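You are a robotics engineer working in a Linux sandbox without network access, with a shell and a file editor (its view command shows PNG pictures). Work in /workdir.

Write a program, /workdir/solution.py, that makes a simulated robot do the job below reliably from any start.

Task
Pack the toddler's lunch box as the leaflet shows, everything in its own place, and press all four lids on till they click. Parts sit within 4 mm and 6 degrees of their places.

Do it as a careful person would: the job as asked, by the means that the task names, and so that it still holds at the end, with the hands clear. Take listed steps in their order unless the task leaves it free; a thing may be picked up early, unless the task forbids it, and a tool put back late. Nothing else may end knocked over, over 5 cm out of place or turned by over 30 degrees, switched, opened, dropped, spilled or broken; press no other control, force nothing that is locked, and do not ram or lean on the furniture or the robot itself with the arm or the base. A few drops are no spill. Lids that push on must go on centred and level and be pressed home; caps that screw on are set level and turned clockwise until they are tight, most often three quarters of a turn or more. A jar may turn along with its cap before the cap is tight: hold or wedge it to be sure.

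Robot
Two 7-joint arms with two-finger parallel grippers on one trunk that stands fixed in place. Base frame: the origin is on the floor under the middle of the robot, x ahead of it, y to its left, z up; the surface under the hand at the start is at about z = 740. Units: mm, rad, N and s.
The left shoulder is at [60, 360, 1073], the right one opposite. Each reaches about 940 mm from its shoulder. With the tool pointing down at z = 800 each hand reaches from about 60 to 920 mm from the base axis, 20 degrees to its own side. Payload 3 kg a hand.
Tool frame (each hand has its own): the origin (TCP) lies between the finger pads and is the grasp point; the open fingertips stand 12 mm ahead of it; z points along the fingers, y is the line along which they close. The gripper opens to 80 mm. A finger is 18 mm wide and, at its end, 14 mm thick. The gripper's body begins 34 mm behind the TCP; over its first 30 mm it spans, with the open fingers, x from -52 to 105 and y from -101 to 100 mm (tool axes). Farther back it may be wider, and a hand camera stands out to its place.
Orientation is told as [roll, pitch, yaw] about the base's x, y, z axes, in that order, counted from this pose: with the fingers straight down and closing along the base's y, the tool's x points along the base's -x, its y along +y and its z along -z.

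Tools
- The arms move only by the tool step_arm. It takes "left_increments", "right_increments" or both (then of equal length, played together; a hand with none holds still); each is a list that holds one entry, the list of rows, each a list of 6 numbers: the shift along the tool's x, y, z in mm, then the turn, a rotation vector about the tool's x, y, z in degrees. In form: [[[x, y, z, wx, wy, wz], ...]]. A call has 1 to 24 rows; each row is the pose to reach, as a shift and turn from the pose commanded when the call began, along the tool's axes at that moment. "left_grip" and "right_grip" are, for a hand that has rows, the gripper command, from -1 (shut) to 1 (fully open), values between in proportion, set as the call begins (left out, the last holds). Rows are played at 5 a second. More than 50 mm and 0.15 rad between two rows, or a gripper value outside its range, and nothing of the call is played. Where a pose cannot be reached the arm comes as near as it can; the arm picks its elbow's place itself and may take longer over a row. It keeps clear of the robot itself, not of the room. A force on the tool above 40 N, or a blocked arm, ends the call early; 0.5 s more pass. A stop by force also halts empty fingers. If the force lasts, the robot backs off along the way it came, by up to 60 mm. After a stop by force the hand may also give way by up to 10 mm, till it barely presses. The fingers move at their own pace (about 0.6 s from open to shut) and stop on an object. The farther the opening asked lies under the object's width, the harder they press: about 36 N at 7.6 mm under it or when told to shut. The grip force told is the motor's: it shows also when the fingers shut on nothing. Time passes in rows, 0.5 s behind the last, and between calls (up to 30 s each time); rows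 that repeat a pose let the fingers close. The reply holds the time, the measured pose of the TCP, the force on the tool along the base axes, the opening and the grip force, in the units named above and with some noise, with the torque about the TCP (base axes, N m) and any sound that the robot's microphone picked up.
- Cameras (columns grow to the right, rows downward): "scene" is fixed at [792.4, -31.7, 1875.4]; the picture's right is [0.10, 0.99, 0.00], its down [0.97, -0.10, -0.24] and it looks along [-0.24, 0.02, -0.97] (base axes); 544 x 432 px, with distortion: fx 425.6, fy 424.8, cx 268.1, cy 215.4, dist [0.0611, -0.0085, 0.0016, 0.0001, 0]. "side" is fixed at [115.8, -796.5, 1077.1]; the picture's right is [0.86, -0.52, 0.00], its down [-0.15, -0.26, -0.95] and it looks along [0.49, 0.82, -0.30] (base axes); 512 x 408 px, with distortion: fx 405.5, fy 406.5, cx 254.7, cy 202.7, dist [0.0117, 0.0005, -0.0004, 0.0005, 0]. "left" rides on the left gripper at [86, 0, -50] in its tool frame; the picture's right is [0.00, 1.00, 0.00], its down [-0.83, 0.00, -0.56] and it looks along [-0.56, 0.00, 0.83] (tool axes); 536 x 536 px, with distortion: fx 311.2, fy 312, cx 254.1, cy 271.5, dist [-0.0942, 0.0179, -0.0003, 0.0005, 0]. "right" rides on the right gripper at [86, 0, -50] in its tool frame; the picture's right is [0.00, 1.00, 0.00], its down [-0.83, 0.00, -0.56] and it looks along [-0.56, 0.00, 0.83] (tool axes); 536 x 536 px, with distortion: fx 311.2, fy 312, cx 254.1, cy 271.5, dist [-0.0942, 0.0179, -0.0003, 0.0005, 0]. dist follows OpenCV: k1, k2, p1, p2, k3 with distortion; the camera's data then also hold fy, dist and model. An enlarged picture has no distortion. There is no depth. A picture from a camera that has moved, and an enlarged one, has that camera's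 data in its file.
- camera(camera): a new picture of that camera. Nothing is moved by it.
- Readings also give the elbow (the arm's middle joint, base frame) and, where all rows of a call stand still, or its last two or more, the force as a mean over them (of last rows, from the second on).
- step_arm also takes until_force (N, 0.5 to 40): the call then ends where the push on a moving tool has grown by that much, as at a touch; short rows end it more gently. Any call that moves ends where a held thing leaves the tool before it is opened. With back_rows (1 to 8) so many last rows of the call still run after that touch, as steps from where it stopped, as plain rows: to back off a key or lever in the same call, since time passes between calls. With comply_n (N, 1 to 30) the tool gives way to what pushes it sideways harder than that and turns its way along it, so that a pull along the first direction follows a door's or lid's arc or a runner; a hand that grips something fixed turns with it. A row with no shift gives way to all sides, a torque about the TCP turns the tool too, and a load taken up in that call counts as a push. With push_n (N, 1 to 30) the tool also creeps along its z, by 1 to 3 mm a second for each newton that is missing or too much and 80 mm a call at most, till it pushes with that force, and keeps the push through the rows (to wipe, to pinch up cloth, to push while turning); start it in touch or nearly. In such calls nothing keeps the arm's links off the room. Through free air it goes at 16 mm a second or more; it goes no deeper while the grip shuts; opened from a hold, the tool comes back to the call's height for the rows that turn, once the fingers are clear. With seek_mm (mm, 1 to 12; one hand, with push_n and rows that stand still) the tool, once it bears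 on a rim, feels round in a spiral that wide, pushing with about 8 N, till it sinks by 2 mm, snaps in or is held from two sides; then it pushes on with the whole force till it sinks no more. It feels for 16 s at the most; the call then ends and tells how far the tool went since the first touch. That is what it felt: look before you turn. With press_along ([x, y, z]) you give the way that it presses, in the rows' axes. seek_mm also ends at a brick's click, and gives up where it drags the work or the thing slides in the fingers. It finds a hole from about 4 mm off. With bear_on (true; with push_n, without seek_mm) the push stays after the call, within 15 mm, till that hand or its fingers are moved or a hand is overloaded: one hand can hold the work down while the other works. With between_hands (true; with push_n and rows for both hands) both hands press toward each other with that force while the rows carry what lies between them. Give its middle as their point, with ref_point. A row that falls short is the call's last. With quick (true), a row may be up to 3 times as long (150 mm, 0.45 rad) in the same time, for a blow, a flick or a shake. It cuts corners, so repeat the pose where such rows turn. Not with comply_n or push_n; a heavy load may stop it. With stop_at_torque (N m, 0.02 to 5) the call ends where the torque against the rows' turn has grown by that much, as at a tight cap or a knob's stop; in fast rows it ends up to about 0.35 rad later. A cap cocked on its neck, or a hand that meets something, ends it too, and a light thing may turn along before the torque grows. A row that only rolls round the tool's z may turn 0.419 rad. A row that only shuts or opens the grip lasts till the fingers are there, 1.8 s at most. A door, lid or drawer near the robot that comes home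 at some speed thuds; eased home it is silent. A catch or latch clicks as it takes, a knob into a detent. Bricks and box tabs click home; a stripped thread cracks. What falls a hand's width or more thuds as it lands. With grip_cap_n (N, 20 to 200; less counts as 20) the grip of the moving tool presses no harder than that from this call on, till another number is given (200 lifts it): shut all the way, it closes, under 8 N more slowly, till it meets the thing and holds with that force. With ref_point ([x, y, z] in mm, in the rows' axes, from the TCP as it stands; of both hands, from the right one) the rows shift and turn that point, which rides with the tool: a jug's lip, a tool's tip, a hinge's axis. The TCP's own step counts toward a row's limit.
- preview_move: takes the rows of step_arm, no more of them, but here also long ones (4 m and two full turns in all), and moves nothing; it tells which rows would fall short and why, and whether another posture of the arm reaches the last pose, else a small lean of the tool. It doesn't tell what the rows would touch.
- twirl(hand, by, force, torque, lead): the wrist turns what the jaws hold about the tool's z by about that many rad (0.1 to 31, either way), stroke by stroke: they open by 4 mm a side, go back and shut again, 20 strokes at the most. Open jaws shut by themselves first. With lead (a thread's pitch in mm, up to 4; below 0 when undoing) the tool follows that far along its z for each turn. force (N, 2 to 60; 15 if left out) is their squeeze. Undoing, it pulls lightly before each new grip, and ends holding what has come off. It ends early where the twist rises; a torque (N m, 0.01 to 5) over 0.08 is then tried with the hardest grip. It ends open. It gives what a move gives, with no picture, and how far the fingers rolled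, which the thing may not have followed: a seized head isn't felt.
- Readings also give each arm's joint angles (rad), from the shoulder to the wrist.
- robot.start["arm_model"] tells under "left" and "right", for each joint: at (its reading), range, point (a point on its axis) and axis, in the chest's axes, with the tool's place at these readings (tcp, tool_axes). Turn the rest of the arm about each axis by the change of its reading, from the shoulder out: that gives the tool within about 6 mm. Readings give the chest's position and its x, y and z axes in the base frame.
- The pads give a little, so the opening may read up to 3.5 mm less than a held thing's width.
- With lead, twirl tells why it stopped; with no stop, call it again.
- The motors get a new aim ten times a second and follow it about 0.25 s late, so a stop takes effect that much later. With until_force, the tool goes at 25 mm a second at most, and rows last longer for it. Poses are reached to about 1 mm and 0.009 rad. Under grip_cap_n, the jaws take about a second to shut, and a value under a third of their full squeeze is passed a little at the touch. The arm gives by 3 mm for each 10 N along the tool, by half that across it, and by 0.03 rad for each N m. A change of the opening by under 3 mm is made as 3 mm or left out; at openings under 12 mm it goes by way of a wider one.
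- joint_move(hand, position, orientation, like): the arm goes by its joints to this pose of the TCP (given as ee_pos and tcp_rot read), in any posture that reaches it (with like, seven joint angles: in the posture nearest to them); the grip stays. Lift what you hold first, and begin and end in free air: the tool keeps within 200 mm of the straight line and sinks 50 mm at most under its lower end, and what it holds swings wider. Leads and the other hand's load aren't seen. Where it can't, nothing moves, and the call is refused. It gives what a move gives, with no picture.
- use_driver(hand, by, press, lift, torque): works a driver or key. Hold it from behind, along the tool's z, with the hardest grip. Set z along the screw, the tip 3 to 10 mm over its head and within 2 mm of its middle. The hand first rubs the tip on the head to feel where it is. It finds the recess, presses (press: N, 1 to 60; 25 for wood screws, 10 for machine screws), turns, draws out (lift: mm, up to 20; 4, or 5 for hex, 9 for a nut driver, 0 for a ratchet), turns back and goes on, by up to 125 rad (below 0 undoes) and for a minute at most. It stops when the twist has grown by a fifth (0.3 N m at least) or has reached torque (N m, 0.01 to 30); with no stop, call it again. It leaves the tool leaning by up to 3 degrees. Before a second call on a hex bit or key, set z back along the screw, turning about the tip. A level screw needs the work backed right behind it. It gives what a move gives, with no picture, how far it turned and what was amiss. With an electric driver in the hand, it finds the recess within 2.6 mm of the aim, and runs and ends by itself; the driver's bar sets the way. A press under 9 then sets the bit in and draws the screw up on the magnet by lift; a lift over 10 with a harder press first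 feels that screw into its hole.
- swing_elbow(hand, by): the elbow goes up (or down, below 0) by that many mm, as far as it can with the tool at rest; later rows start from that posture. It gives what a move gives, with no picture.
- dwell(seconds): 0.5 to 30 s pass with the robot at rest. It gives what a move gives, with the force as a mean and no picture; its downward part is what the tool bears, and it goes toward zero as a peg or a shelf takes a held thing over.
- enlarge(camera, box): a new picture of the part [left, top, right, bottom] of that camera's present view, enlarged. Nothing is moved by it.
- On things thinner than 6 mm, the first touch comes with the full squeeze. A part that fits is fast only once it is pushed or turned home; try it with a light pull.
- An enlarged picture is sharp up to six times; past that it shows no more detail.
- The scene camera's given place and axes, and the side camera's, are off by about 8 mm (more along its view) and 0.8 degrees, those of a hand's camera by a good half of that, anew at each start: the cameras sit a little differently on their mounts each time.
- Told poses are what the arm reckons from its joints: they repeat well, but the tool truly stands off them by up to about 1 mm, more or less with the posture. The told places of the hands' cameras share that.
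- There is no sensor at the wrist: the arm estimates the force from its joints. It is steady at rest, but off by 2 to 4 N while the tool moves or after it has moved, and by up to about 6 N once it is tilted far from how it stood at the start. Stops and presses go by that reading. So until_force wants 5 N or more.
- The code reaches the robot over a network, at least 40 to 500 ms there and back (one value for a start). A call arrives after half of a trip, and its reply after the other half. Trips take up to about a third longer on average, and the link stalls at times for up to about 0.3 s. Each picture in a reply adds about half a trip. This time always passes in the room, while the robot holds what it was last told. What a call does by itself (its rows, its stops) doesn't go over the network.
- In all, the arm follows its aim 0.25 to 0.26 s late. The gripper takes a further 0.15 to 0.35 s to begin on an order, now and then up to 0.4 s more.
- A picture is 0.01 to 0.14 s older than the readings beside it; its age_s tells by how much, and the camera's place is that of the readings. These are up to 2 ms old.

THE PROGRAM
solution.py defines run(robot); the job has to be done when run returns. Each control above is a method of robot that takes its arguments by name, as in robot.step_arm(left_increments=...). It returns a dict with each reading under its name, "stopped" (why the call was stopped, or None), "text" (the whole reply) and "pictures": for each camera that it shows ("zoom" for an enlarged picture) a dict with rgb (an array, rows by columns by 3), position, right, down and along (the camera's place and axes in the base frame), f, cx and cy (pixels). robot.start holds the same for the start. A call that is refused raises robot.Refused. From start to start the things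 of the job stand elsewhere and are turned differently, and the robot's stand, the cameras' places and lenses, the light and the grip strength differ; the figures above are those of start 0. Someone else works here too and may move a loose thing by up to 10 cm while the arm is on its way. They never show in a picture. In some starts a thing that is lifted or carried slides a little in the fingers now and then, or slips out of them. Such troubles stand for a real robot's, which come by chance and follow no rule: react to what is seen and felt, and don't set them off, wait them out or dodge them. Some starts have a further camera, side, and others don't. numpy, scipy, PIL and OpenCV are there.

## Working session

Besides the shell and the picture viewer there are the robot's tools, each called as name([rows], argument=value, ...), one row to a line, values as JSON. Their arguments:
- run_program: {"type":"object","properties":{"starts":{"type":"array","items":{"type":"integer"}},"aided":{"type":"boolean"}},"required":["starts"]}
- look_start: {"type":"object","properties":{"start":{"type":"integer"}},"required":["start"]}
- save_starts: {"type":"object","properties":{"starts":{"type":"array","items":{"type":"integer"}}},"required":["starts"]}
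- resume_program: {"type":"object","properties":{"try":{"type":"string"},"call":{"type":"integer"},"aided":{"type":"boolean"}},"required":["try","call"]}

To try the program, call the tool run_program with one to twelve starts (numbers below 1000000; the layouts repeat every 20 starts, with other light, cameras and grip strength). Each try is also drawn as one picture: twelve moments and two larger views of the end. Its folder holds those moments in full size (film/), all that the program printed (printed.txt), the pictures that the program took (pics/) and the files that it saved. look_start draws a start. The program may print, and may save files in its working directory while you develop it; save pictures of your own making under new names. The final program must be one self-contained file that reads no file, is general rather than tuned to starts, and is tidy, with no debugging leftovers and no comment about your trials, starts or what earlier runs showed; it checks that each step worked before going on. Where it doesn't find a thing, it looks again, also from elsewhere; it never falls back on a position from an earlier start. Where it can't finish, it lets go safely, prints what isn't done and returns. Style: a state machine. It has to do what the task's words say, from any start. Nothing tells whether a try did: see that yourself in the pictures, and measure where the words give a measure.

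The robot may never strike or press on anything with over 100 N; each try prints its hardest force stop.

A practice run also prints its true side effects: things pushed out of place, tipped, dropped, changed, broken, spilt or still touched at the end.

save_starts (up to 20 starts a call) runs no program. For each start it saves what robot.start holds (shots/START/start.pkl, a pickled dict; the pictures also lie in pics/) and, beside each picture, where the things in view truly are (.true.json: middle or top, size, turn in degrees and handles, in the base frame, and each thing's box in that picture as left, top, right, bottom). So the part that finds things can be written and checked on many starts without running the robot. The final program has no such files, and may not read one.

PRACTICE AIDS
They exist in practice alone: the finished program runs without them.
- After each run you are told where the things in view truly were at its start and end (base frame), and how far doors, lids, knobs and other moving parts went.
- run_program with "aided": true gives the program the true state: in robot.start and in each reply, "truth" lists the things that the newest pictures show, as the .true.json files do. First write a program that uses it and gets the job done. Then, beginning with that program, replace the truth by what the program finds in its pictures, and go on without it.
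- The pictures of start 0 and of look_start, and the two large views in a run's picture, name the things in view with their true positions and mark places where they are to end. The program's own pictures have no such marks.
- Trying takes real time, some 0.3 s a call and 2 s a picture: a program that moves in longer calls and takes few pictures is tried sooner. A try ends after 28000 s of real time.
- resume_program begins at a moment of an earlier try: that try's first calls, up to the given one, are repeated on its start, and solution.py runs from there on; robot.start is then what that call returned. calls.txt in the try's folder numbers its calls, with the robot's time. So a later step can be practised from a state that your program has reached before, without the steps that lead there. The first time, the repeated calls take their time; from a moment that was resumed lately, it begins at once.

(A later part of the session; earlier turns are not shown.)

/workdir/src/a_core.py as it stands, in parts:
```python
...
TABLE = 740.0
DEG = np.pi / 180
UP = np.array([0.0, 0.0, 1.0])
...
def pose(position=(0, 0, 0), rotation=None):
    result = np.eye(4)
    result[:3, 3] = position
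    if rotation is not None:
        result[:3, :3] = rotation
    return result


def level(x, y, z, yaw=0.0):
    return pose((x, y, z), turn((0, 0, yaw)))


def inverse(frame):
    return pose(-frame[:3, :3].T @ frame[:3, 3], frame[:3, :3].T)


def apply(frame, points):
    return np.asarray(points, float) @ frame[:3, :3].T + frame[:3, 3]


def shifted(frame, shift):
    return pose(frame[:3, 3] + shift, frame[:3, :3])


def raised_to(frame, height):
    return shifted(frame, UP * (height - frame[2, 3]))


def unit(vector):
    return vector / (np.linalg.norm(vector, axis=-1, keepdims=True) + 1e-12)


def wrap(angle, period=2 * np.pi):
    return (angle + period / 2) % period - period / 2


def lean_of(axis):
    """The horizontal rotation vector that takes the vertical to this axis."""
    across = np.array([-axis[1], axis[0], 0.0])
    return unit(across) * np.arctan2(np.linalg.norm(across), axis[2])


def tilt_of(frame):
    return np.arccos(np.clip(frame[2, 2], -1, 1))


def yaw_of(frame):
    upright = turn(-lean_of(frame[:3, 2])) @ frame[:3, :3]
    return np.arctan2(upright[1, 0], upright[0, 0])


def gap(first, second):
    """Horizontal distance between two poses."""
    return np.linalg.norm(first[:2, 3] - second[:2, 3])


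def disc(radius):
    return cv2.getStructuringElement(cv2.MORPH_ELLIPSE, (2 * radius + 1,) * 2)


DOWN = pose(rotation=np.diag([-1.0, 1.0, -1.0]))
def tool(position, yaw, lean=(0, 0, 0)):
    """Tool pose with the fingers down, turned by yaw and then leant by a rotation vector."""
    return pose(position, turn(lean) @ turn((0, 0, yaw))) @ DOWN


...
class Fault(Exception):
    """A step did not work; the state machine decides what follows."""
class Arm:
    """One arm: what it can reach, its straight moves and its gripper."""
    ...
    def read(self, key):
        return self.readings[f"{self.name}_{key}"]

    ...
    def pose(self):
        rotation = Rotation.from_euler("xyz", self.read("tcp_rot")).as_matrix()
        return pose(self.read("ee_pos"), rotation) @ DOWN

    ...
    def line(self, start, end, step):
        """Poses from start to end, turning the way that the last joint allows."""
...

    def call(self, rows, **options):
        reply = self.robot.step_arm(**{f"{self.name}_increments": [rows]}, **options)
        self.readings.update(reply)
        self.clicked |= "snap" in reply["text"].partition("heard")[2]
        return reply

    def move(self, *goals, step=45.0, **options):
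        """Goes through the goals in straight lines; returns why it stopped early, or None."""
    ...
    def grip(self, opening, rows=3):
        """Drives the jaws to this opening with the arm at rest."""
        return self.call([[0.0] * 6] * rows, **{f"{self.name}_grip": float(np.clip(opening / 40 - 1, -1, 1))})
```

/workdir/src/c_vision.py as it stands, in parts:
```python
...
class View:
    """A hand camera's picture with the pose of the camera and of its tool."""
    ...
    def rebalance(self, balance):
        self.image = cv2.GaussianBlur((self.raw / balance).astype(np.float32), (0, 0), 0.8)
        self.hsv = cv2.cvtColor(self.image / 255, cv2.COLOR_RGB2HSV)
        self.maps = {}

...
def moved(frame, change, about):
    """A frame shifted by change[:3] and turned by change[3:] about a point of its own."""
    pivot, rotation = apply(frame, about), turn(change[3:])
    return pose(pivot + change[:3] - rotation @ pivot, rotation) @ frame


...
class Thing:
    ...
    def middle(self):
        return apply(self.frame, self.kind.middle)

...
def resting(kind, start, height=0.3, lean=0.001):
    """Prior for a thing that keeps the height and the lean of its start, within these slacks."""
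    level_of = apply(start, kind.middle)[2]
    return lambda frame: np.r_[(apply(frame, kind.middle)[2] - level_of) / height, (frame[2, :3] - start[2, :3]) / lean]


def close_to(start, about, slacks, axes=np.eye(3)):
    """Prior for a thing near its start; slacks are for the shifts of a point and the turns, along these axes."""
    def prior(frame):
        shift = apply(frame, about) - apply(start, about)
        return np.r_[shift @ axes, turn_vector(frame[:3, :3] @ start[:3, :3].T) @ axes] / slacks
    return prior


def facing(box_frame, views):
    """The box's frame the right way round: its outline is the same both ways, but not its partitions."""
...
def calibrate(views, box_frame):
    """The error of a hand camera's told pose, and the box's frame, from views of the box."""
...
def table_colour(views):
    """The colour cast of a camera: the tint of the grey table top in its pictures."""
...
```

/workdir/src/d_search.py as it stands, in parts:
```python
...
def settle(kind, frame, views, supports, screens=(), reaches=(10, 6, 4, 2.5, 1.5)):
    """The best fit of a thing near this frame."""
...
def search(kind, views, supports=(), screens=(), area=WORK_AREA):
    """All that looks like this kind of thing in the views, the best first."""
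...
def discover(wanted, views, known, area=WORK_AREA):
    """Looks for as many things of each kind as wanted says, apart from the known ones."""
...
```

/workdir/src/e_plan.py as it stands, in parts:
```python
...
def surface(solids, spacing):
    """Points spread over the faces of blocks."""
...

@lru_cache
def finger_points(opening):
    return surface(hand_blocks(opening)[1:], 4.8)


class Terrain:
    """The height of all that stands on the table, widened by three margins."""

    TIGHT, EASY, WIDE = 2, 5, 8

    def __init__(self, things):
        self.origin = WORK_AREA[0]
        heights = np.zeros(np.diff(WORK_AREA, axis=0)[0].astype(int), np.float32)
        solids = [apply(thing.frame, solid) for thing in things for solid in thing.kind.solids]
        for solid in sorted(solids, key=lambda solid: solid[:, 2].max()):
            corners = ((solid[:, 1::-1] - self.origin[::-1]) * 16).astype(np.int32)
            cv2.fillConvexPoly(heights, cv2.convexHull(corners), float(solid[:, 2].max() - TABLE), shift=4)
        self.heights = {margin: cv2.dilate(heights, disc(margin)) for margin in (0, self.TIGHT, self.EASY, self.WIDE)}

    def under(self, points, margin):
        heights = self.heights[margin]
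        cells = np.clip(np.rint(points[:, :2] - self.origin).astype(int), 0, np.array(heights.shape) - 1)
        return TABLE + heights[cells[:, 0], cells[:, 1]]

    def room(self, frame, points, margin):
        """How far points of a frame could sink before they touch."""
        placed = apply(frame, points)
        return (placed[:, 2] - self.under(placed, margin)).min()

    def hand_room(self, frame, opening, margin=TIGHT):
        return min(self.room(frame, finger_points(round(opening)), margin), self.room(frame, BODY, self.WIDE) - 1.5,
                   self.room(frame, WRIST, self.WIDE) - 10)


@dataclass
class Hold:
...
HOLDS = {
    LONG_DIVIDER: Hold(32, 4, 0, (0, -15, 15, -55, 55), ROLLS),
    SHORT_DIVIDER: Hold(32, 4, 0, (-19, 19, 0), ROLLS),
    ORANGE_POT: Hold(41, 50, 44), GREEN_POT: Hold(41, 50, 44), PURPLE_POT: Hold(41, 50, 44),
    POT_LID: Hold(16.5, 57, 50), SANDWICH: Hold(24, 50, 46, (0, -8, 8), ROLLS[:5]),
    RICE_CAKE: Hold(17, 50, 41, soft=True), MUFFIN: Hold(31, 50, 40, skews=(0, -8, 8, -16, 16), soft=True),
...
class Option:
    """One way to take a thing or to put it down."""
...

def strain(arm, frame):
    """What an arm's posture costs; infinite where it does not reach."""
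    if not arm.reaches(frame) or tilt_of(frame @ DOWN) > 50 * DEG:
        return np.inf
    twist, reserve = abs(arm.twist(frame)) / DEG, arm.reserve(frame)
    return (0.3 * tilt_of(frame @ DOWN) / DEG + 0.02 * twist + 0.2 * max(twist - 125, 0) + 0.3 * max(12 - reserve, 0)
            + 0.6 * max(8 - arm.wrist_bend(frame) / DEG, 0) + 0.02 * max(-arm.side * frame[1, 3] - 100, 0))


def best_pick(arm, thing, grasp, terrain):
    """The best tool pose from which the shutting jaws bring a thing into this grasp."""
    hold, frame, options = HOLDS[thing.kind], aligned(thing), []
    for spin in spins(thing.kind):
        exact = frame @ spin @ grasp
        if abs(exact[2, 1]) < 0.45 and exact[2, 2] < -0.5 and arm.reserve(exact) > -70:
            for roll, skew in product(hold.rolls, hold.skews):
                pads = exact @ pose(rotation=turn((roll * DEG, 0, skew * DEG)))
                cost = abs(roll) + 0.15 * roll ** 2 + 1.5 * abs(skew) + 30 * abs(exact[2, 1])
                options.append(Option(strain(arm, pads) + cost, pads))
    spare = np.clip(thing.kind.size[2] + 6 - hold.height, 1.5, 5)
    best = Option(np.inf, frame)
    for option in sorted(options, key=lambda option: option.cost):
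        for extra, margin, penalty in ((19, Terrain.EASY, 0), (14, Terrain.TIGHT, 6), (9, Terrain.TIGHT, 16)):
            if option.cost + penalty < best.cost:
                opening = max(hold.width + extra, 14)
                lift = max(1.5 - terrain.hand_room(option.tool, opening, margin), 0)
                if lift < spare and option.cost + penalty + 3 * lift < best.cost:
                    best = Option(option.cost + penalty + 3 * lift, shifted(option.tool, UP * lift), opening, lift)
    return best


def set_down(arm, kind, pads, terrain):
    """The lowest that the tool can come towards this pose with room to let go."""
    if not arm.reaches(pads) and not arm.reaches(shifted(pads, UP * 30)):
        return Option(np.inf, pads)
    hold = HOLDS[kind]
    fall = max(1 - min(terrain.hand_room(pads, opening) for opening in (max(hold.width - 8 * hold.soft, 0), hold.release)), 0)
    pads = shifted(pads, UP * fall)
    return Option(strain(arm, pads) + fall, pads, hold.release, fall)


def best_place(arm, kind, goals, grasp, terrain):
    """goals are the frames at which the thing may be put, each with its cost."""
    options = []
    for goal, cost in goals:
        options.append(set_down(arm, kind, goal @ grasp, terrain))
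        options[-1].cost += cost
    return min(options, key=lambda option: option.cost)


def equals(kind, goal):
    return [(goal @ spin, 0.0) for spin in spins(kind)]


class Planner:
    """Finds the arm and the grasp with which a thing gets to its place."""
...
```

```bash
cd /workdir
python - <<'EOF'
p='src/a_core.py'; s=open(p).read()
s=s.replace('''    def call(self, rows, **options):
''','''    def call(self, rows, opening=None, **options):
        if opening is not None:
            options[f"{self.name}_grip"] = float(np.clip(opening / 40 - 1, -1, 1))
''')
s=s.replace('''        return self.call([[0.0] * 6] * rows, **{f"{self.name}_grip": float(np.clip(opening / 40 - 1, -1, 1))})
''','''        self.call([[0.0] * 6] * rows, opening)
''')
s=s.replace('''def disc(radius):''','''def angle_between(first, second):
    return np.arccos(np.clip((np.trace(first[:3, :3].T @ second[:3, :3]) - 1) / 2, -1, 1))


def disc(radius):''')
open(p,'w').write(s)

p='src/e_plan.py'; s=open(p).read()
s=s.replace('''def strain(arm, frame):
    """What an arm's posture costs; infinite where it does not reach."""
    if not arm.reaches(frame) or tilt_of(frame @ DOWN) > 50 * DEG:
        return np.inf
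''','''def strain(arm, frame, like=None):
    """What an arm's posture costs, more if it is unlike a given one; infinite where it does not reach."""
    if not arm.reaches(frame) or tilt_of(frame @ DOWN) > 50 * DEG:
        return np.inf
    if like is not None:
        return strain(arm, frame) + 0.4 * angle_between(frame, like) / DEG
''')
s=s.replace("def best_pick(arm, thing, grasp, terrain):","def best_pick(arm, thing, grasp, terrain, like=None):")
s=s.replace("Option(strain(arm, pads) + cost, pads)","Option(strain(arm, pads, like) + cost, pads)")
s=s.replace("def set_down(arm, kind, pads, terrain):","def set_down(arm, kind, pads, terrain, like):")
s=s.replace("Option(strain(arm, pads) + fall, pads, hold.release, fall)","Option(strain(arm, pads, like) + fall, pads, hold.release, fall)")
s=s.replace("def best_place(arm, kind, goals, grasp, terrain):","def best_place(arm, kind, goals, grasp, terrain, like=None):")
s=s.replace("set_down(arm, kind, goal @ grasp, terrain))","set_down(arm, kind, goal @ grasp, terrain, like))")
s+='''

@lru_cache
def skin(kind):
    return surface(kind.solids, 7.0) if kind.size[0] > 60 else kind.points


def clear_height(frame, opening, load, terrain):
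    """The height of the tool at which it and the points of its load pass well over everything."""
    room = terrain.hand_room(frame, opening, Terrain.WIDE)
    if load is not None:
        room = min(room, terrain.room(frame, load, Terrain.WIDE))
    return frame[2, 3] - room + 10


def route(arm, goal, opening, load, terrain):
    """The corners of a low, free way from the hand's pose to the goal."""
    def drawn_in(frame, distance):
        return shifted(frame, distance * unit((arm.shoulder - frame[:3, 3]) * (1, 1, 0)))

    def frames_along(corners):
        return [frame for start, end in zip(corners, corners[1:]) for frame in arm.line(start, end, 14.0)]

    best_cost, best = np.inf, None
    for first, last in sorted(product((0, 70, 150), repeat=2), key=sum):
        if 0.3 * (first + last) + goal[2, 3] < best_cost:
            corners = [arm.pose, drawn_in(arm.pose, first), drawn_in(goal, last), goal]
            height = max(clear_height(frame, opening, load, terrain) for frame in frames_along(corners))
            corners = [raised_to(frame, max(frame[2, 3], height)) for frame in corners]
            cost = (max(height, goal[2, 3]) + 0.3 * (first + last)
                    + 100 * sum(not arm.reaches(frame) for frame in frames_along(corners)))
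            if cost < best_cost:
                best_cost, best = cost, corners
    return best + [best[-1], goal]
'''
open(p,'w').write(s)
EOF
cat > src/f_bench.py <<'EOF'


# ----------------------------------------------------------------------------- the bench

def around(point, radius):
    return np.clip(point[:2] + np.array([[-radius], [radius]]), *WORK_AREA)


def straightened(thing):
    """A thing's frame without its lean, unless it has fallen over."""
    if tilt_of(thing.frame) > 35 * DEG:
        return thing.frame
    return moved(thing.frame, np.r_[0, 0, 0, -lean_of(thing.frame[:3, 2])], thing.kind.middle)


class Bench:
    """What is known of the things on the table, and the means to look at them and to move over them."""

    def __init__(self, robot):
        self.robot, self.readings = robot, dict(robot.start)
        self.arms = [Arm(robot, name, self.readings) for name in ("left", "right")]
        self.box, self.loose, self.packed = None, [], []

    @property
    def things(self):
        return ([self.box] if self.box else []) + self.loose + self.packed

    def missing(self):
        """How many things of each kind are not accounted for."""
        return {kind: kind.count - sum(thing.kind is kind for thing in self.things) for kind in KINDS}

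    def screens(self, thing):
        return [other for other in self.things if other is not thing and other.kind not in (BOARD, LEAFLET)
                and gap(other.frame, thing.frame) < 150 + other.kind.size[0] / 2]

    def go(self, arm, goal, opening=None, load=None):
        """Takes a hand, with the points of its load, over everything to the goal."""
        widest = max(arm.opening, opening or 0)
        stop = arm.move(*route(arm, goal, widest, load, Terrain(self.things)), opening=opening)
        if stop:
            raise Fault(f"the {arm.name} hand was stopped on its way: {stop}")

    def park(self, arm):
        if np.linalg.norm(arm.pose[:3, 3] - arm.home[:3, 3]) > 20:
            self.go(arm, arm.home, 80)

    def travel(self, arm, goal, opening=None, load=None):
        """As go, once the other arm is out of the way."""
        self.park(self.arms[arm is self.arms[0]])
        self.go(arm, goal, opening, load)

    def look(self, arm):
        reply = self.robot.camera(camera=arm.name)
        self.readings.update(reply)
        return View(reply["pictures"][arm.name], arm.pose, arm.opening, arm.mount, arm.balance)

    def tour(self, arm, stations):
        """Views from each of these tool poses."""
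        views = []
        for station in stations:
            self.travel(arm, station, 80)
            views.append(self.look(arm))
        return views

    def move_box(self, frame):
        change = frame @ inverse(self.box.frame)
        for thing in [self.box] + self.packed:
            thing.frame = change @ thing.frame

    def follow_box(self, view, screens=()):
        """Fits the box near where it was; returns whether the view bears it out."""
        prior = close_to(self.box.frame, np.zeros(3), (1, 1, 0.3, 0.001, 0.001, 0.01))
        found = fit(BOX, self.box.frame, [view], prior, (6, 4, 2.5, 1.5), screens)
        if found.score > 0.4:
            self.move_box(level(*found.frame[:2, 3], TABLE, yaw_of(found.frame)))
        return found.score > 0.4

    def seek_box(self, views, screens=()):
        """Finds the box after it has been moved."""
        found = search(BOX, views, screens=screens, area=around(self.box.middle, 280))
        if not found or found[0].trust < CREDIBLE:
            raise Fault("the box is not to be seen")
        yaw = yaw_of(self.box.frame)
        self.move_box(level(*found[0].frame[:2, 3], TABLE, yaw + wrap(yaw_of(found[0].frame) - yaw, np.pi)))

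    def relocate(self, thing, views):
        """Finds a loose thing where it was or, failing that, nearby; returns whether it did."""
        others = [other for other in self.things if other is not thing]
        supports = [other for other in others if other.kind in SUPPORTS]
        found = settle(thing.kind, straightened(thing), views, supports, self.screens(thing), (6, 4, 2.5, 1.5))
        if found.score < 0.55:
            nearby = discover({thing.kind: 1}, views, others, around(thing.middle, 120 + thing.kind.size[0] / 2))
            found = max([found] + nearby, key=lambda candidate: candidate.trust)
        if found.score > 0.45:
            thing.frame = found.frame
        return found.score > 0.45

    def review(self, thing, view):
        """Notices neighbours of a thing that are no longer where they were."""
        for other in self.screens(thing):
            if other in self.loose and other.kind not in SUPPORTS:
                found = fit(other.kind, other.frame, [view], resting(other.kind, other.frame), (4, 2), self.screens(other))
                if found.seen > 50 and found.score < 0.25:
                    self.relocate(other, [view])

    def load_in_hand(self, kind, frame, view):
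        """Fits a held thing; it may have slid or swung between the pads."""
        pads = apply(inverse(frame), view.tool[:3, 3])
        tight, loose = (fit(kind, frame, [view], close_to(frame, pads, slacks, view.tool[:3, :3]), reaches)
                        for slacks, reaches in (((0.7, 0.5, 0.4, 0.003, 0.005, 0.003), (4, 2.5, 1.5)),
                                                ((5, 1, 5, 0.02, 0.1, 0.02), (10, 7, 4, 2.5, 1.5))))
        return loose if loose.score > tight.score + 0.12 else tight
EOF
cat > src/g_packer.py <<'EOF'


# ----------------------------------------------------------------------------- the job

@dataclass
class Step:
    kind: Kind
    place: np.ndarray       # in the box's frame


NEAR, FAR, CELLS, QUARTER = -51.5, 15.5, (-54.5, 14.5, 83.5), np.pi / 2
POTS = (ORANGE_POT, GREEN_POT, PURPLE_POT)
STEPS = [
    Step(LONG_DIVIDER, level(-18, 14.5, FLOOR, QUARTER)),
    Step(SHORT_DIVIDER, level(-18, -20, FLOOR)), Step(SHORT_DIVIDER, level(-18, 49, FLOOR)),
    *(Step(pot, level(FAR, cell, FLOOR)) for pot, cell in zip(POTS, CELLS)),
    *(Step(POT_LID, level(FAR, cell, 36.5)) for cell in CELLS),
    Step(MUFFIN, level(NEAR, CELLS[1], FLOOR)),
    Step(RICE_CAKE, level(NEAR, CELLS[0], FLOOR)), Step(SANDWICH, level(NEAR, CELLS[2], FLOOR)),
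    Step(RICE_CAKE, level(NEAR, CELLS[0], FLOOR + 16)), Step(SANDWICH, level(NEAR, CELLS[2], FLOOR + 22)),
    Step(FORK, level(66.5, -58.75, FLOOR, -QUARTER)), Step(SPOON, level(66.5, 58.75, FLOOR, -QUARTER)),
    Step(ICE_PACK, level(-18, -103, FLOOR)),
    Step(COVER, level(0, 0, 47, QUARTER)),
]


class Packer:
    """The state machine. Each state is a method that returns the next state, or raises a Fault."""

    PATIENCE = 6    # faults borne in one step

    def __init__(self, robot):
        self.robot, self.bench = robot, Bench(robot)
        self.todo = list(STEPS)
        self.plan = None
        self.in_hand = None     # the held thing's frame in the tool frame
        self.faults = 0

    def run(self):
        state = self.find_box
        while state:
            try:
                state = state()
            except (Fault, self.robot.Refused) as fault:
                print(f"{self.kind.name}: {fault}")
                self.faults += 1
                state = self.recover if self.faults <= self.PATIENCE else self.give_up

    @property
    def kind(self):
        return self.todo[0].kind

    @property
    def arm(self):
        return self.plan.arm

    @property
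    def goal(self):
        """Where the present step's part belongs; a pot's lid belongs where its pot really stands."""
        goal = self.bench.box.frame @ self.todo[0].place
        if self.kind is POT_LID:
            pots = [thing.frame for thing in self.bench.packed if thing.kind in POTS]
            goal[:2, 3] = min(pots, key=lambda pot: gap(pot, goal))[:2, 3]
        return goal

    @property
    def load(self):
        return apply(self.in_hand, skin(self.kind))

    def stations(self, arm, shift=0.0):
        """Tool poses from which an arm's camera covers its half of the table."""
        x = self.bench.box.middle[0] + shift
        return [tool((max(x + dx, 310), y * arm.side, 1080), 0) for dx, y in ((-190, 420), (60, 420), (60, 140), (-190, 140))]

    # ---- getting to know the table

    def find_box(self):
        bench, views = self.bench, []
        for x, y, arm in product((520, 380, 680), (120, 380), bench.arms):
            views += bench.tour(arm, [tool((x, y * arm.side, 1080), 0)])
            found = search(BOX, views)
            if found and found[0].trust > 0.3:
                bench.box = found[0]
                return self.survey
        raise Fault("the box is not to be seen")

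    def survey(self):
        """Calibrates each hand's camera on the box, and finds all the things."""
        bench, views, frames = self.bench, [], []
        for arm in bench.arms:
            over_box = [tool((*bench.box.middle[:2], z), yaw * arm.side * DEG) @ pose((25, 0, 0))
                        for yaw, z in ((60, 1000), (-20, 960), (-105, 1000))]
            own = bench.tour(arm, self.stations(arm) + over_box)
            arm.balance = table_colour(own)
            for view in own:
                view.rebalance(arm.balance)
            start = search(BOX, own[-3:], area=around(bench.box.middle, 280))[0].frame
            arm.mount, frame = calibrate(own, level(*start[:2, 3], TABLE, yaw_of(start)))
            bench.box.frame = facing(frame, own[-3:])
            views += own
        bench.loose = discover(bench.missing(), views, bench.things)
        return self.find

    def find(self):
        if not self.todo:
            return self.finish
        bench = self.bench
        if not any(thing.kind is self.kind for thing in bench.loose):
            shift = (0, -50, 50)[self.faults % 3]
            views = [view for arm in bench.arms for view in bench.tour(arm, self.stations(arm, shift))]
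            bench.loose += discover(bench.missing(), views, bench.things)
        return self.choose

    def choose(self):
        bench = self.bench
        plans = [plan for thing in bench.loose if thing.kind is self.kind
                 for plan in Planner(bench.arms, bench.things, thing).plans(self.goal, 30)[:1]]
        if not plans:
            raise Fault("there is none that a hand can take")
        self.plan = min(plans, key=lambda plan: plan.cost)
        return self.approach

    # ---- taking a part

    def adapt_pick(self):
        """Brings the planned pick up to date; returns whether it is still much the same."""
        plan, old = self.plan, self.plan.pick
        plan.pick = best_pick(plan.arm, plan.thing, plan.grasp, Terrain(self.bench.things), old.tool)
        return (plan.pick.cost < old.cost + 20 and gap(plan.pick.tool, old.tool) < 12
                and angle_between(plan.pick.tool, old.tool) < 20 * DEG)

    def approach(self):
        bench, plan, arm = self.bench, self.plan, self.arm
        height = max(80, 0.7 * self.kind.size[0])
        bench.travel(arm, shifted(plan.pick.tool, UP * height), plan.pick.opening)
        views = [bench.look(arm)]
        if not bench.relocate(plan.thing, views):
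            views += bench.tour(arm, [shifted(plan.pick.tool, UP * 200)])
            if not bench.relocate(plan.thing, views):
                bench.loose.remove(plan.thing)
                raise Fault("it is no longer where it was")
        bench.review(plan.thing, views[0])
        return self.close_in if self.adapt_pick() else self.choose

    def close_in(self):
        """A last look, with the fingertips just above the part."""
        bench, plan, arm, thing = self.bench, self.plan, self.arm, self.plan.thing
        terrain = Terrain(bench.things)
        height = max(clear_height(plan.pick.tool, opening, None, terrain) for opening in (0, plan.pick.opening))
        if arm.move(raised_to(plan.pick.tool, max(arm.pose[2, 3], height)), raised_to(plan.pick.tool, height),
                    step=25, opening=plan.pick.opening):
            raise Fault("the hand does not get to it")
        prior = close_to(thing.frame, thing.kind.middle, (0.7, 0.7, 0.3, 0.003, 0.003, 0.02))
        found = fit(thing.kind, thing.frame, [bench.look(arm)], prior, (4, 2.5, 1.5), bench.screens(thing))
        if found.score < 0.3:
            raise Fault("it is not under the hand")
        thing.frame = found.frame
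        return self.grasp if self.adapt_pick() else self.choose

    def grasp(self):
        plan, arm, hold = self.plan, self.arm, HOLDS[self.kind]
        arm.move(raised_to(plan.pick.tool, arm.pose[2, 3]), opening=plan.pick.opening)
        arm.move(plan.pick.tool, step=5, until_force=7)
        if np.linalg.norm(arm.pose[:3, 3] - plan.pick.tool[:3, 3]) > 3:
            raise Fault("the fingers met something on their way down")
        offset = apply(inverse(arm.pose), plan.pick.tool[:3, 3] - UP * plan.pick.fall) * (1, 0, 1)
        for tighter in (0, 0, 3, 6) if hold.soft else (0,):
            arm.grip(hold.squeeze - tighter)
            if arm.read("grip_force") > 2.8:
                break
        if not arm.holding or arm.opening > hold.width + 5:
            raise Fault("the jaws did not get hold of it")
        self.in_hand = pose(offset) @ inverse(plan.grasp)
        self.bench.loose.remove(plan.thing)
        return self.carry

    # ---- bringing it to its place

    def carry(self):
        bench, arm, place = self.bench, self.arm, self.plan.place.tool
        terrain = Terrain(bench.things)
        for frame in (arm.pose, place):
            height = max(clear_height(frame, arm.opening, self.load, terrain), frame[2, 3] + 12 * (frame is place))
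            if frame is place:
                bench.travel(arm, raised_to(place, height), load=self.load)
            elif height > frame[2, 3] and arm.move(raised_to(frame, height), step=12):
                raise Fault("it did not come up")
            if not arm.holding:
                raise Fault("it slipped out of the fingers")
        return self.aim

    def aim(self):
        """Measures the part in the hand and the box beneath it."""
        bench, plan, arm = self.bench, self.plan, self.arm
        view = bench.look(arm)
        held = bench.load_in_hand(self.kind, arm.pose @ self.in_hand, view)
        self.in_hand = inverse(arm.pose) @ held.frame
        if plan.spot is not None:
            goals = [(shifted(plan.place.tool, -UP * plan.place.fall) @ inverse(plan.grasp), 0.0)]
        else:
            if self.kind is not COVER and not bench.follow_box(view, [held]):
                bench.go(arm, raised_to(arm.pose, 1000), load=self.load)
                bench.seek_box([bench.look(arm)], [Thing(self.kind, arm.pose @ self.in_hand)])
            goals = equals(self.kind, self.goal)
        old, plan.grasp = plan.place, inverse(self.in_hand)
        plan.place = best_place(arm, self.kind, goals, plan.grasp, Terrain(bench.things), old.tool)
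        if plan.place.cost == np.inf:
            raise Fault("its place is out of reach")
        if gap(plan.place.tool, arm.pose) > 12 or angle_between(plan.place.tool, arm.pose) > 12 * DEG or arm.pose[2, 3] > 990:
            return self.carry
        return self.lower

    def lower(self):
        arm, place, hold = self.arm, self.plan.place, HOLDS[self.kind]
        arm.clicked = False
        for _ in range(2):
            arm.move(raised_to(place.tool, arm.pose[2, 3]))
        beyond = -1.0 * (place.fall < 1) if hold.soft else 3.0 * (place.fall < 0.5)
        arm.move(shifted(place.tool, UP * 5), step=5, until_force=8) or arm.move(
            shifted(place.tool, -UP * beyond), step=2, until_force=8)
        if not arm.holding:
            raise Fault("it slipped out of the fingers")
        if arm.pose[2, 3] > place.tool[2, 3] + 3.5:
            raise Fault("it does not go down into its place")
        return self.press_cover if self.kind is COVER and self.plan.spot is None else self.release

    def release(self):
        bench, plan, arm = self.bench, self.plan, self.arm
        frame = shifted(arm.pose, -UP * plan.place.fall) @ self.in_hand
        arm.grip(plan.place.opening)
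        self.in_hand = None
        if plan.spot is None:
            plan.thing.frame = self.goal
            bench.packed.append(plan.thing)
        else:
            plan.thing.frame = frame
            bench.loose.append(plan.thing)
        arm.move(shifted(arm.pose, UP * 45), step=12)
        if plan.spot is not None:
            return self.choose
        return self.press_lid if self.kind is POT_LID else self.check

    def press_lid(self):
        arm, top = self.arm, self.goal @ pose((0, 0, POT_LID.size[2] + 12))
        over = tool(top[:3, 3] + UP * 12, yaw_of(arm.pose @ DOWN))
        self.bench.go(arm, over, 0)
        arm.move(shifted(over, -UP * 18), step=2, until_force=6)
        arm.call([[0.0] * 6] * 10, push_n=28)
        arm.move(shifted(over, UP * 20), step=12)
        if not arm.clicked:
            print("no click")
        return self.check

    def press_cover(self):
        arm = self.arm
        arm.call([[0.0] * 6] * 14, push_n=30)
        if not arm.clicked:
            print("no click")
        arm.move(shifted(arm.pose, UP * 9), step=3)
        return self.release

    def check(self):
        bench, arm, thing = self.bench, self.arm, self.plan.thing
        bench.go(arm, raised_to(arm.pose, 950), 80)
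        view = bench.look(arm)
        if self.kind is not COVER and not bench.follow_box(view):
            bench.seek_box([view])
        prior = close_to(thing.frame, thing.kind.middle, (5, 5, 0.5, 0.005, 0.005, 0.1))
        found = fit(thing.kind, thing.frame, [view], prior, (8, 5, 3, 2, 1.5), bench.screens(thing))
        if found.score > 0.4:
            thing.frame = found.frame
        self.todo.pop(0)
        self.faults = 0
        return self.find

    # ---- when something went wrong, and at the end

    def recover(self):
        if not self.bench.box:
            return self.find_box
        if self.plan is None:
            return self.find if self.bench.loose else self.survey
        arm = self.arm
        if self.in_hand is not None and arm.holding:
            return self.carry
        self.in_hand = None
        arm.grip(max(self.plan.pick.opening, arm.opening))
        arm.move(raised_to(arm.pose, max(arm.pose[2, 3], 880)), step=15)
        return self.find

    def finish(self):
        for arm in self.bench.arms:
            self.bench.park(arm)
        print("The lunch box is packed and shut.")

    def give_up(self):
        print("Not done:", ", ".join(step.kind.name for step in self.todo))


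def run(robot):
    Packer(robot).run()
EOF
cat > dbg.py <<'EOF'


# ---- development hooks (not part of the final program)
import time as _t, pickle as _pk, traceback as _tb
np.set_printoptions(precision=1, suppress=True, linewidth=200)
_S = dict(n=0, views=[], fits=[], truth=[], depth=0, P=None)
_NM = {'long divider':'long divider','short divider':'short divider','purple pot':'purple snack pot','green pot':'green snack pot','orange pot':'orange snack pot',
 'sandwich':'sandwich square','rice cake':'rice cake','muffin':'mini muffin','ice pack':'ice pack','spoon':'chunky spoon','fork':'chunky fork','pot lid':'snack pot lid','lunch box':'lunch box'}
class _R:
    def __init__(s, r): s._r = r; s.start = r.start; s.Refused = r.Refused
    def __getattr__(s, k):
        f = getattr(s._r, k)
        def g(**a):
            _S['n'] += 1
            try: r = f(**a)
            except Exception as e: print('   !!', k, e); raise
            if 'truth' in r and k in ('camera', 'enlarge'): _S['truth'] = r['truth']
            if k == 'step_arm':
                h = 'left' if 'left_increments' in a else 'right'
                ex = [l[:150] for l in r['text'].split('\n') if not l.startswith(('left_', 'right_', 'chest', 'clock', 'stopped', 'truth')) and 'joints allow' not in l and l.strip()]
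                if r['stopped'] or ex or 'push_n' in a:
                    print('     #%d %s %s F%s w%.1f/%.1f %s %s' % (_S['n'], h[0], np.array(r[h+'_ee_pos']), np.array(r[h+'_ft_force']), r[h+'_grip_width'], r[h+'_grip_force'], (r['stopped'] or '')[11:75], ex or ''))
            return r
        return g
def _err(kind, frame):
    c = [t for t in _S['truth'] if t['name'] == _NM.get(kind.name)]
    if not c: return ''
    m = apply(frame, kind.middle); t = min(c, key=lambda t: np.linalg.norm(m - t['centre']))
    y = wrap(yaw_of(frame) - t['yaw']*DEG, np.pi/(2 if kind in (SANDWICH, BOX) else 1))/DEG if kind.symmetry else 0
    return 'err%s y%.1f t%.0f/%d' % (m - t['centre'], y, tilt_of(frame)/DEG, t['tilt'])
_look = Bench.look
def _lk(s, arm):
    v = _look(s, arm); v.n = _S['n']
    _S['views'].append(dict(n=v.n, arm=arm.name, tool=v.tool, opening=arm.opening, mount=arm.mount, balance=arm.balance, truth=_S['truth'], state=_S.get('state'), kind=_S['P'].kind.name if _S['P'].todo else None,
        in_hand=_S['P'].in_hand, things=[(t.kind.name, t.frame.copy(), t in s.packed) for t in s.things]))
    return v
Bench.look = _lk
import sys as _sys
def _wrapfit(name):
    f0 = globals()[name]
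    def f(kind, frame, views, *a, **k):
        who = _sys._getframe(1).f_code.co_name
        r = f0(kind, frame, views, *a, **k)
        if who == '<genexpr>' or who == '<listcomp>': who = _sys._getframe(2).f_code.co_name
        if who not in ('settle', 'search', 'review') or who == 'review' and r.score < .25 and r.seen > 50:
            _S['fits'].append((who, kind.name, frame, r.frame, r.score, [v.n for v in views]))
            print('    %s %s v%s s%.2f n%d d%s a%.1f %s' % (who, kind.name, views[-1].n, r.score, r.seen, r.middle - apply(frame, kind.middle), angle_between(r.frame, frame)/DEG, _err(kind, r.frame)))
        return r
    globals()[name] = f
_wrapfit('fit'); _wrapfit('settle')
def _wrapstate(name):
    f0 = getattr(Packer, name)
    def f(s):
        _S['state'] = name
        if name in ('find', 'recover'): print('%s %s #%d t%.0f cpu%.0f' % (name.upper(), s.kind.name if s.todo else '', _S['n'], s.bench.readings.get('clock', 0), _t.process_time()))
        if name in ('find',): _dump(s)
        r = f0(s); p = s.plan
        if name == 'survey': print(' mounts', [a.mount*[1,1,1,57,57,57] for a in s.bench.arms], 'missing', {k.name: n for k, n in s.bench.missing().items() if n})
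        if name == 'choose': print('  plan %s c%.0f at%s pick t%.0f c%.0f o%.0f l%.1f g(%.0f,p%.0f) place z%.0f fall%.0f %s' % (p.arm.name, p.cost, p.thing.middle, tilt_of(p.pick.tool@DOWN)/DEG, p.pick.cost, p.pick.opening, p.pick.fall, p.grasp[0,3], tilt_of(p.grasp@DOWN)/DEG, p.place.tool[2,3], p.place.fall, '' if p.spot is None else 'VIA %s' % p.spot[:3,3]))
        if name == 'grasp': print('    grasp #%d w%.1f/%.1f' % (_S['n'], p.arm.opening, p.arm.read('grip_force')))
        if name == 'lower': print('    lower #%d d%s w%.1f/%.1f' % (_S['n'], p.arm.pose[:3,3]-p.place.tool[:3,3], p.arm.opening, p.arm.read('grip_force')))
        if name == 'check':
            l = inverse(s.bench.box.frame) @ p.thing.frame; st = STEPS[len(STEPS)-len(s.todo)-1] if r == s.find else s.todo[0]
            o = '    CHECK off%s' % (l[:3,3]-st.place[:3,3])
            B = [t for t in _S['truth'] if t['name'] == 'lunch box']; c = [t for t in _S['truth'] if t['name'] == _NM.get(p.thing.kind.name)]
            if B and c:
                y = yaw_of(s.bench.box.frame); g = level(*B[0]['centre'][:2], TABLE, y + wrap(B[0]['yaw']*DEG - y, np.pi/2)) @ st.place
                o += ' TRUE-' + _err(p.thing.kind, g)
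            print(o)
        return r
    f.__name__ = name
    setattr(Packer, name, f)
for _n in [n for n, v in vars(Packer).items() if callable(v) and n[0] != '_' and n != 'run' and v.__code__.co_argcount == 1 and n not in ('adapt_pick',)]: _wrapstate(_n)
def _dump(s):
    b = s.bench
    _S.setdefault('snaps', {})[_S['n']] = dict(todo=len(s.todo), box=b.box.frame.copy(), loose=[(t.kind.name, t.frame.copy()) for t in b.loose], packed=[(t.kind.name, t.frame.copy()) for t in b.packed], arms=[(a.mount, a.balance) for a in b.arms])
def run(robot):
    P = _S['P'] = Packer(_R(robot))
    try:
        if 'RESUME' in globals():
            N = {k.name: k for k in KINDS}; d, n = RESUME; z = _pk.loads(bytes.fromhex(d)); b = P.bench; _S['n'] = n
            P.todo = P.todo[-z['todo']:]; b.box = Thing(BOX, z['box']); b.loose = [Thing(N[k], f) for k, f in z['loose']]; b.packed = [Thing(N[k], f) for k, f in z['packed']]
            for a, (m, bl) in zip(b.arms, z['arms']): a.mount, a.balance = m, bl
            P.find_box = P.find
        P.run()
    except Exception: print(_tb.format_exc())
    print('END #%d t%.0f cpu%.0f' % (_S['n'], P.bench.readings.get('clock', 0), _t.process_time()))
    _pk.dump(dict(views=_S['views'], fits=_S['fits'], snaps=_S.get('snaps')), open('log.pkl', 'wb'))
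EOF
cat > build.sh <<'EOF'
#!/bin/bash
# build.sh [final | resume RUNDIR CALL]
cd /workdir
cat src/*.py > solution.py
if [ "$1" != final ]; then
  if [ "$1" = resume ]; then python -c "
import pickle;z=pickle.load(open('runs/$2/log.pkl','rb'))['snaps'];print('RESUME=(%r,%d)'%(pickle.dumps(z[$3]).hex(),$3))" >> solution.py; fi
  cat dbg.py >> solution.py
fi
python -c "import runpy;runpy.run_path('solution.py')" && wc -l solution.py
EOF
chmod +x build.sh; ./build.sh
```

```text
1608 solution.py
```

run_program(starts=[40], aided=true)

```text
start 40: the program ran to its end; ended at 557 s after 301 calls; force stops 1, the hardest at 40 N; side effects: rice cake broken; lunch square is still touched; rice cake is still touched; picture: runs/012_start40/film.png
truly, at the start (base frame, mm): lunch box middle [645.0, 50.0, 768.0], turned -90.0 degrees; long divider middle [792.0, 333.0, 764.0], turned -90.0 degrees; short divider middle [720.0, 332.0, 764.0], turned -90.0 degrees; short divider middle [756.0, 332.0, 764.0], turned -90.0 degrees; purple snack pot middle [623.0, -435.0, 759.0], turned -27.0 degrees; green snack pot middle [502.0, -125.0, 759.0], turned -134.0 degrees; orange snack pot middle [596.0, -131.0, 759.0], turned 84.0 degrees; sandwich square middle [634.0, 326.0, 761.0], turned 79.0 degrees; rice cake middle [474.0, 323.0, 748.0], turned 4.0 degrees; sandwich square middle [820.0, 151.0, 751.0], turned -89.0 degrees; rice cake middle [937.0, 374.0, 748.0], turned -171.0 degrees; mini muffin middle [636.0, 508.0, 765.0], turned 100.0 degrees; ice pack middle [828.0, 42.0, 763.0], turned 57.0 degrees; chunky spoon middle [485.0, 190.0, 748.0], turned -11.0 degrees; chunky fork middle [498.0, 59.0, 748.0], turned 54.0 degrees; snack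 pot lid middle [518.0, -432.0, 745.0], turned -78.0 degrees
truly, at the end (base frame, mm): lunch box middle [647.0, 54.0, 768.0], turned -90.0 degrees; long divider middle [629.0, 67.0, 762.0], turned -90.0 degrees; short divider middle [629.0, 102.0, 762.0], turned 0.0 degrees; short divider middle [629.0, 34.0, 762.0], turned 0.0 degrees; purple snack pot middle [663.0, 138.0, 763.0], turned 33.0 degrees; green snack pot middle [664.0, 69.0, 763.0], turned -134.0 degrees; orange snack pot middle [664.0, -1.0, 763.0], turned 84.0 degrees; sandwich square middle [624.0, 324.0, 761.0], turned 84.0 degrees; rice cake middle [594.0, 0.0, 752.0], turned 12.0 degrees; sandwich square middle [820.0, 151.0, 751.0], turned -89.0 degrees; rice cake middle [602.0, 322.0, 780.0], turned -54.0 degrees; mini muffin middle [589.0, 70.0, 764.0], turned 173.0 degrees; ice pack middle [828.0, 42.0, 763.0], turned 57.0 degrees; chunky spoon middle [485.0, 190.0, 748.0], turned -11.0 degrees; chunky fork middle [498.0, 59.0, 748.0], turned 54.0 degrees; snack pot lid middle [663.0, 68.0, 782.0], turned -24.0 degrees
9] w42.0/3.5 row 2 (left hand): the force on the tool changed by as much as w ['stops so far: 1, the hardest at 40 N']
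rice cake: it does not go down into its place
RECOVER rice cake #286 t540 cpu43
     #287 l [604.8 317.1 785.5] F[-3.  -1.2 23.1] w41.5/2.5  ['stops so far: 1, the hardest at 40 N']
    load_in_hand rice cake v288 s0.65 n119 d[-0.3  0.1  0. ] a0.0 err[ 0.9 -2.  -1.9] y0.0 t1/4
    load_in_hand rice cake v288 s0.67 n110 d[ 0.7  0.3 -5.9] a2.6 err[ 1.9 -1.7 -7.8] y0.0 t3/4
     #289 l [604.5 317.4 785.8] F[ 3.8 -0.7 21.8] w42.0/3.5  ['stops so far: 1, the hardest at 40 N']
     #290 l [604.3 317.2 785.8] F[ 7.8 -1.4 21.1] w42.5/4.7  ['stops so far: 1, the hardest at 40 N']
     #291 l [605.4 316.7 786.3] F[ 2.1 -0.5  6.7] w41.8/2.4 row 2 (left hand): the force on the tool changed by as much as w ['stops so far: 1, the hardest at 40 N']
rice cake: it does not go down into its place
RECOVER rice cake #291 t545 cpu43
     #292 l [605.4 316.6 785.5] F[ 0.7 -1.7 24.5] w41.8/3.0  ['stops so far: 1, the hardest at 40 N']
    load_in_hand rice cake v293 s0.66 n120 d[-0.   0.1  0. ] a0.0 err[ 0.5 -1.3 -1.8] y0.0 t1/5
    load_in_hand rice cake v293 s0.68 n111 d[ 0.9  0.5 -5.8] a0.7 err[ 1.4 -0.9 -7.7] y0.0 t1/5
     #294 l [605.5 316.9 786. ] F[ 5.7 -6.9 21. ] w42.0/3.2  ['stops so far: 1, the hardest at 40 N']
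     #295 l [603.2 318.4 785.9] F[ 8.7 -5.8 21.2] w42.2/4.4  ['stops so far: 1, the hardest at 40 N']
     #296 l [604.3 317.8 786.2] F[ 0.4 -2.3  8.4] w41.8/2.6 row 2 (left hand): the force on the tool changed by as much as w ['stops so far: 1, the hardest at 40 N']
rice cake: it does not go down into its place
RECOVER rice cake #296 t551 cpu43
     #297 l [604.8 318.  785.6] F[-4.  -2.3 27.6] w41.5/2.0  ['stops so far: 1, the hardest at 40 N']
    load_in_hand rice cake v298 s0.62 n119 d[-0.2 -0.1 -0. ] a0.0 err[ 0.7 -2.1 -1.7] y0.0 t1/5
    load_in_hand rice cake v298 s0.65 n112 d[ 0.7 -0.2 -7.6] a3.5 err[ 1.6 -2.1 -9.3] y0.0 t4/5
     #299 l [604.7 318.  786.1] F[ 1.1 -1.4 23.9] w42.0/2.7  ['stops so far: 1, the hardest at 40 N']
     #300 l [604.3 318.2 786.1] F[ 3.3 -2.  25. ] w42.2/3.6  ['stops so far: 1, the hardest at 40 N']
     #301 l [605.6 318.7 786.2] F[ 0.1 -1.3  7.8] w42.0/2.5 row 2 (left hand): the force on the tool changed by as much as w ['stops so far: 1, the hardest at 40 N']
rice cake: it does not go down into its place
Not done: rice cake, sandwich, rice cake, sandwich, fork, spoon, ice pack, box lid
END #301 t557 cpu43
```

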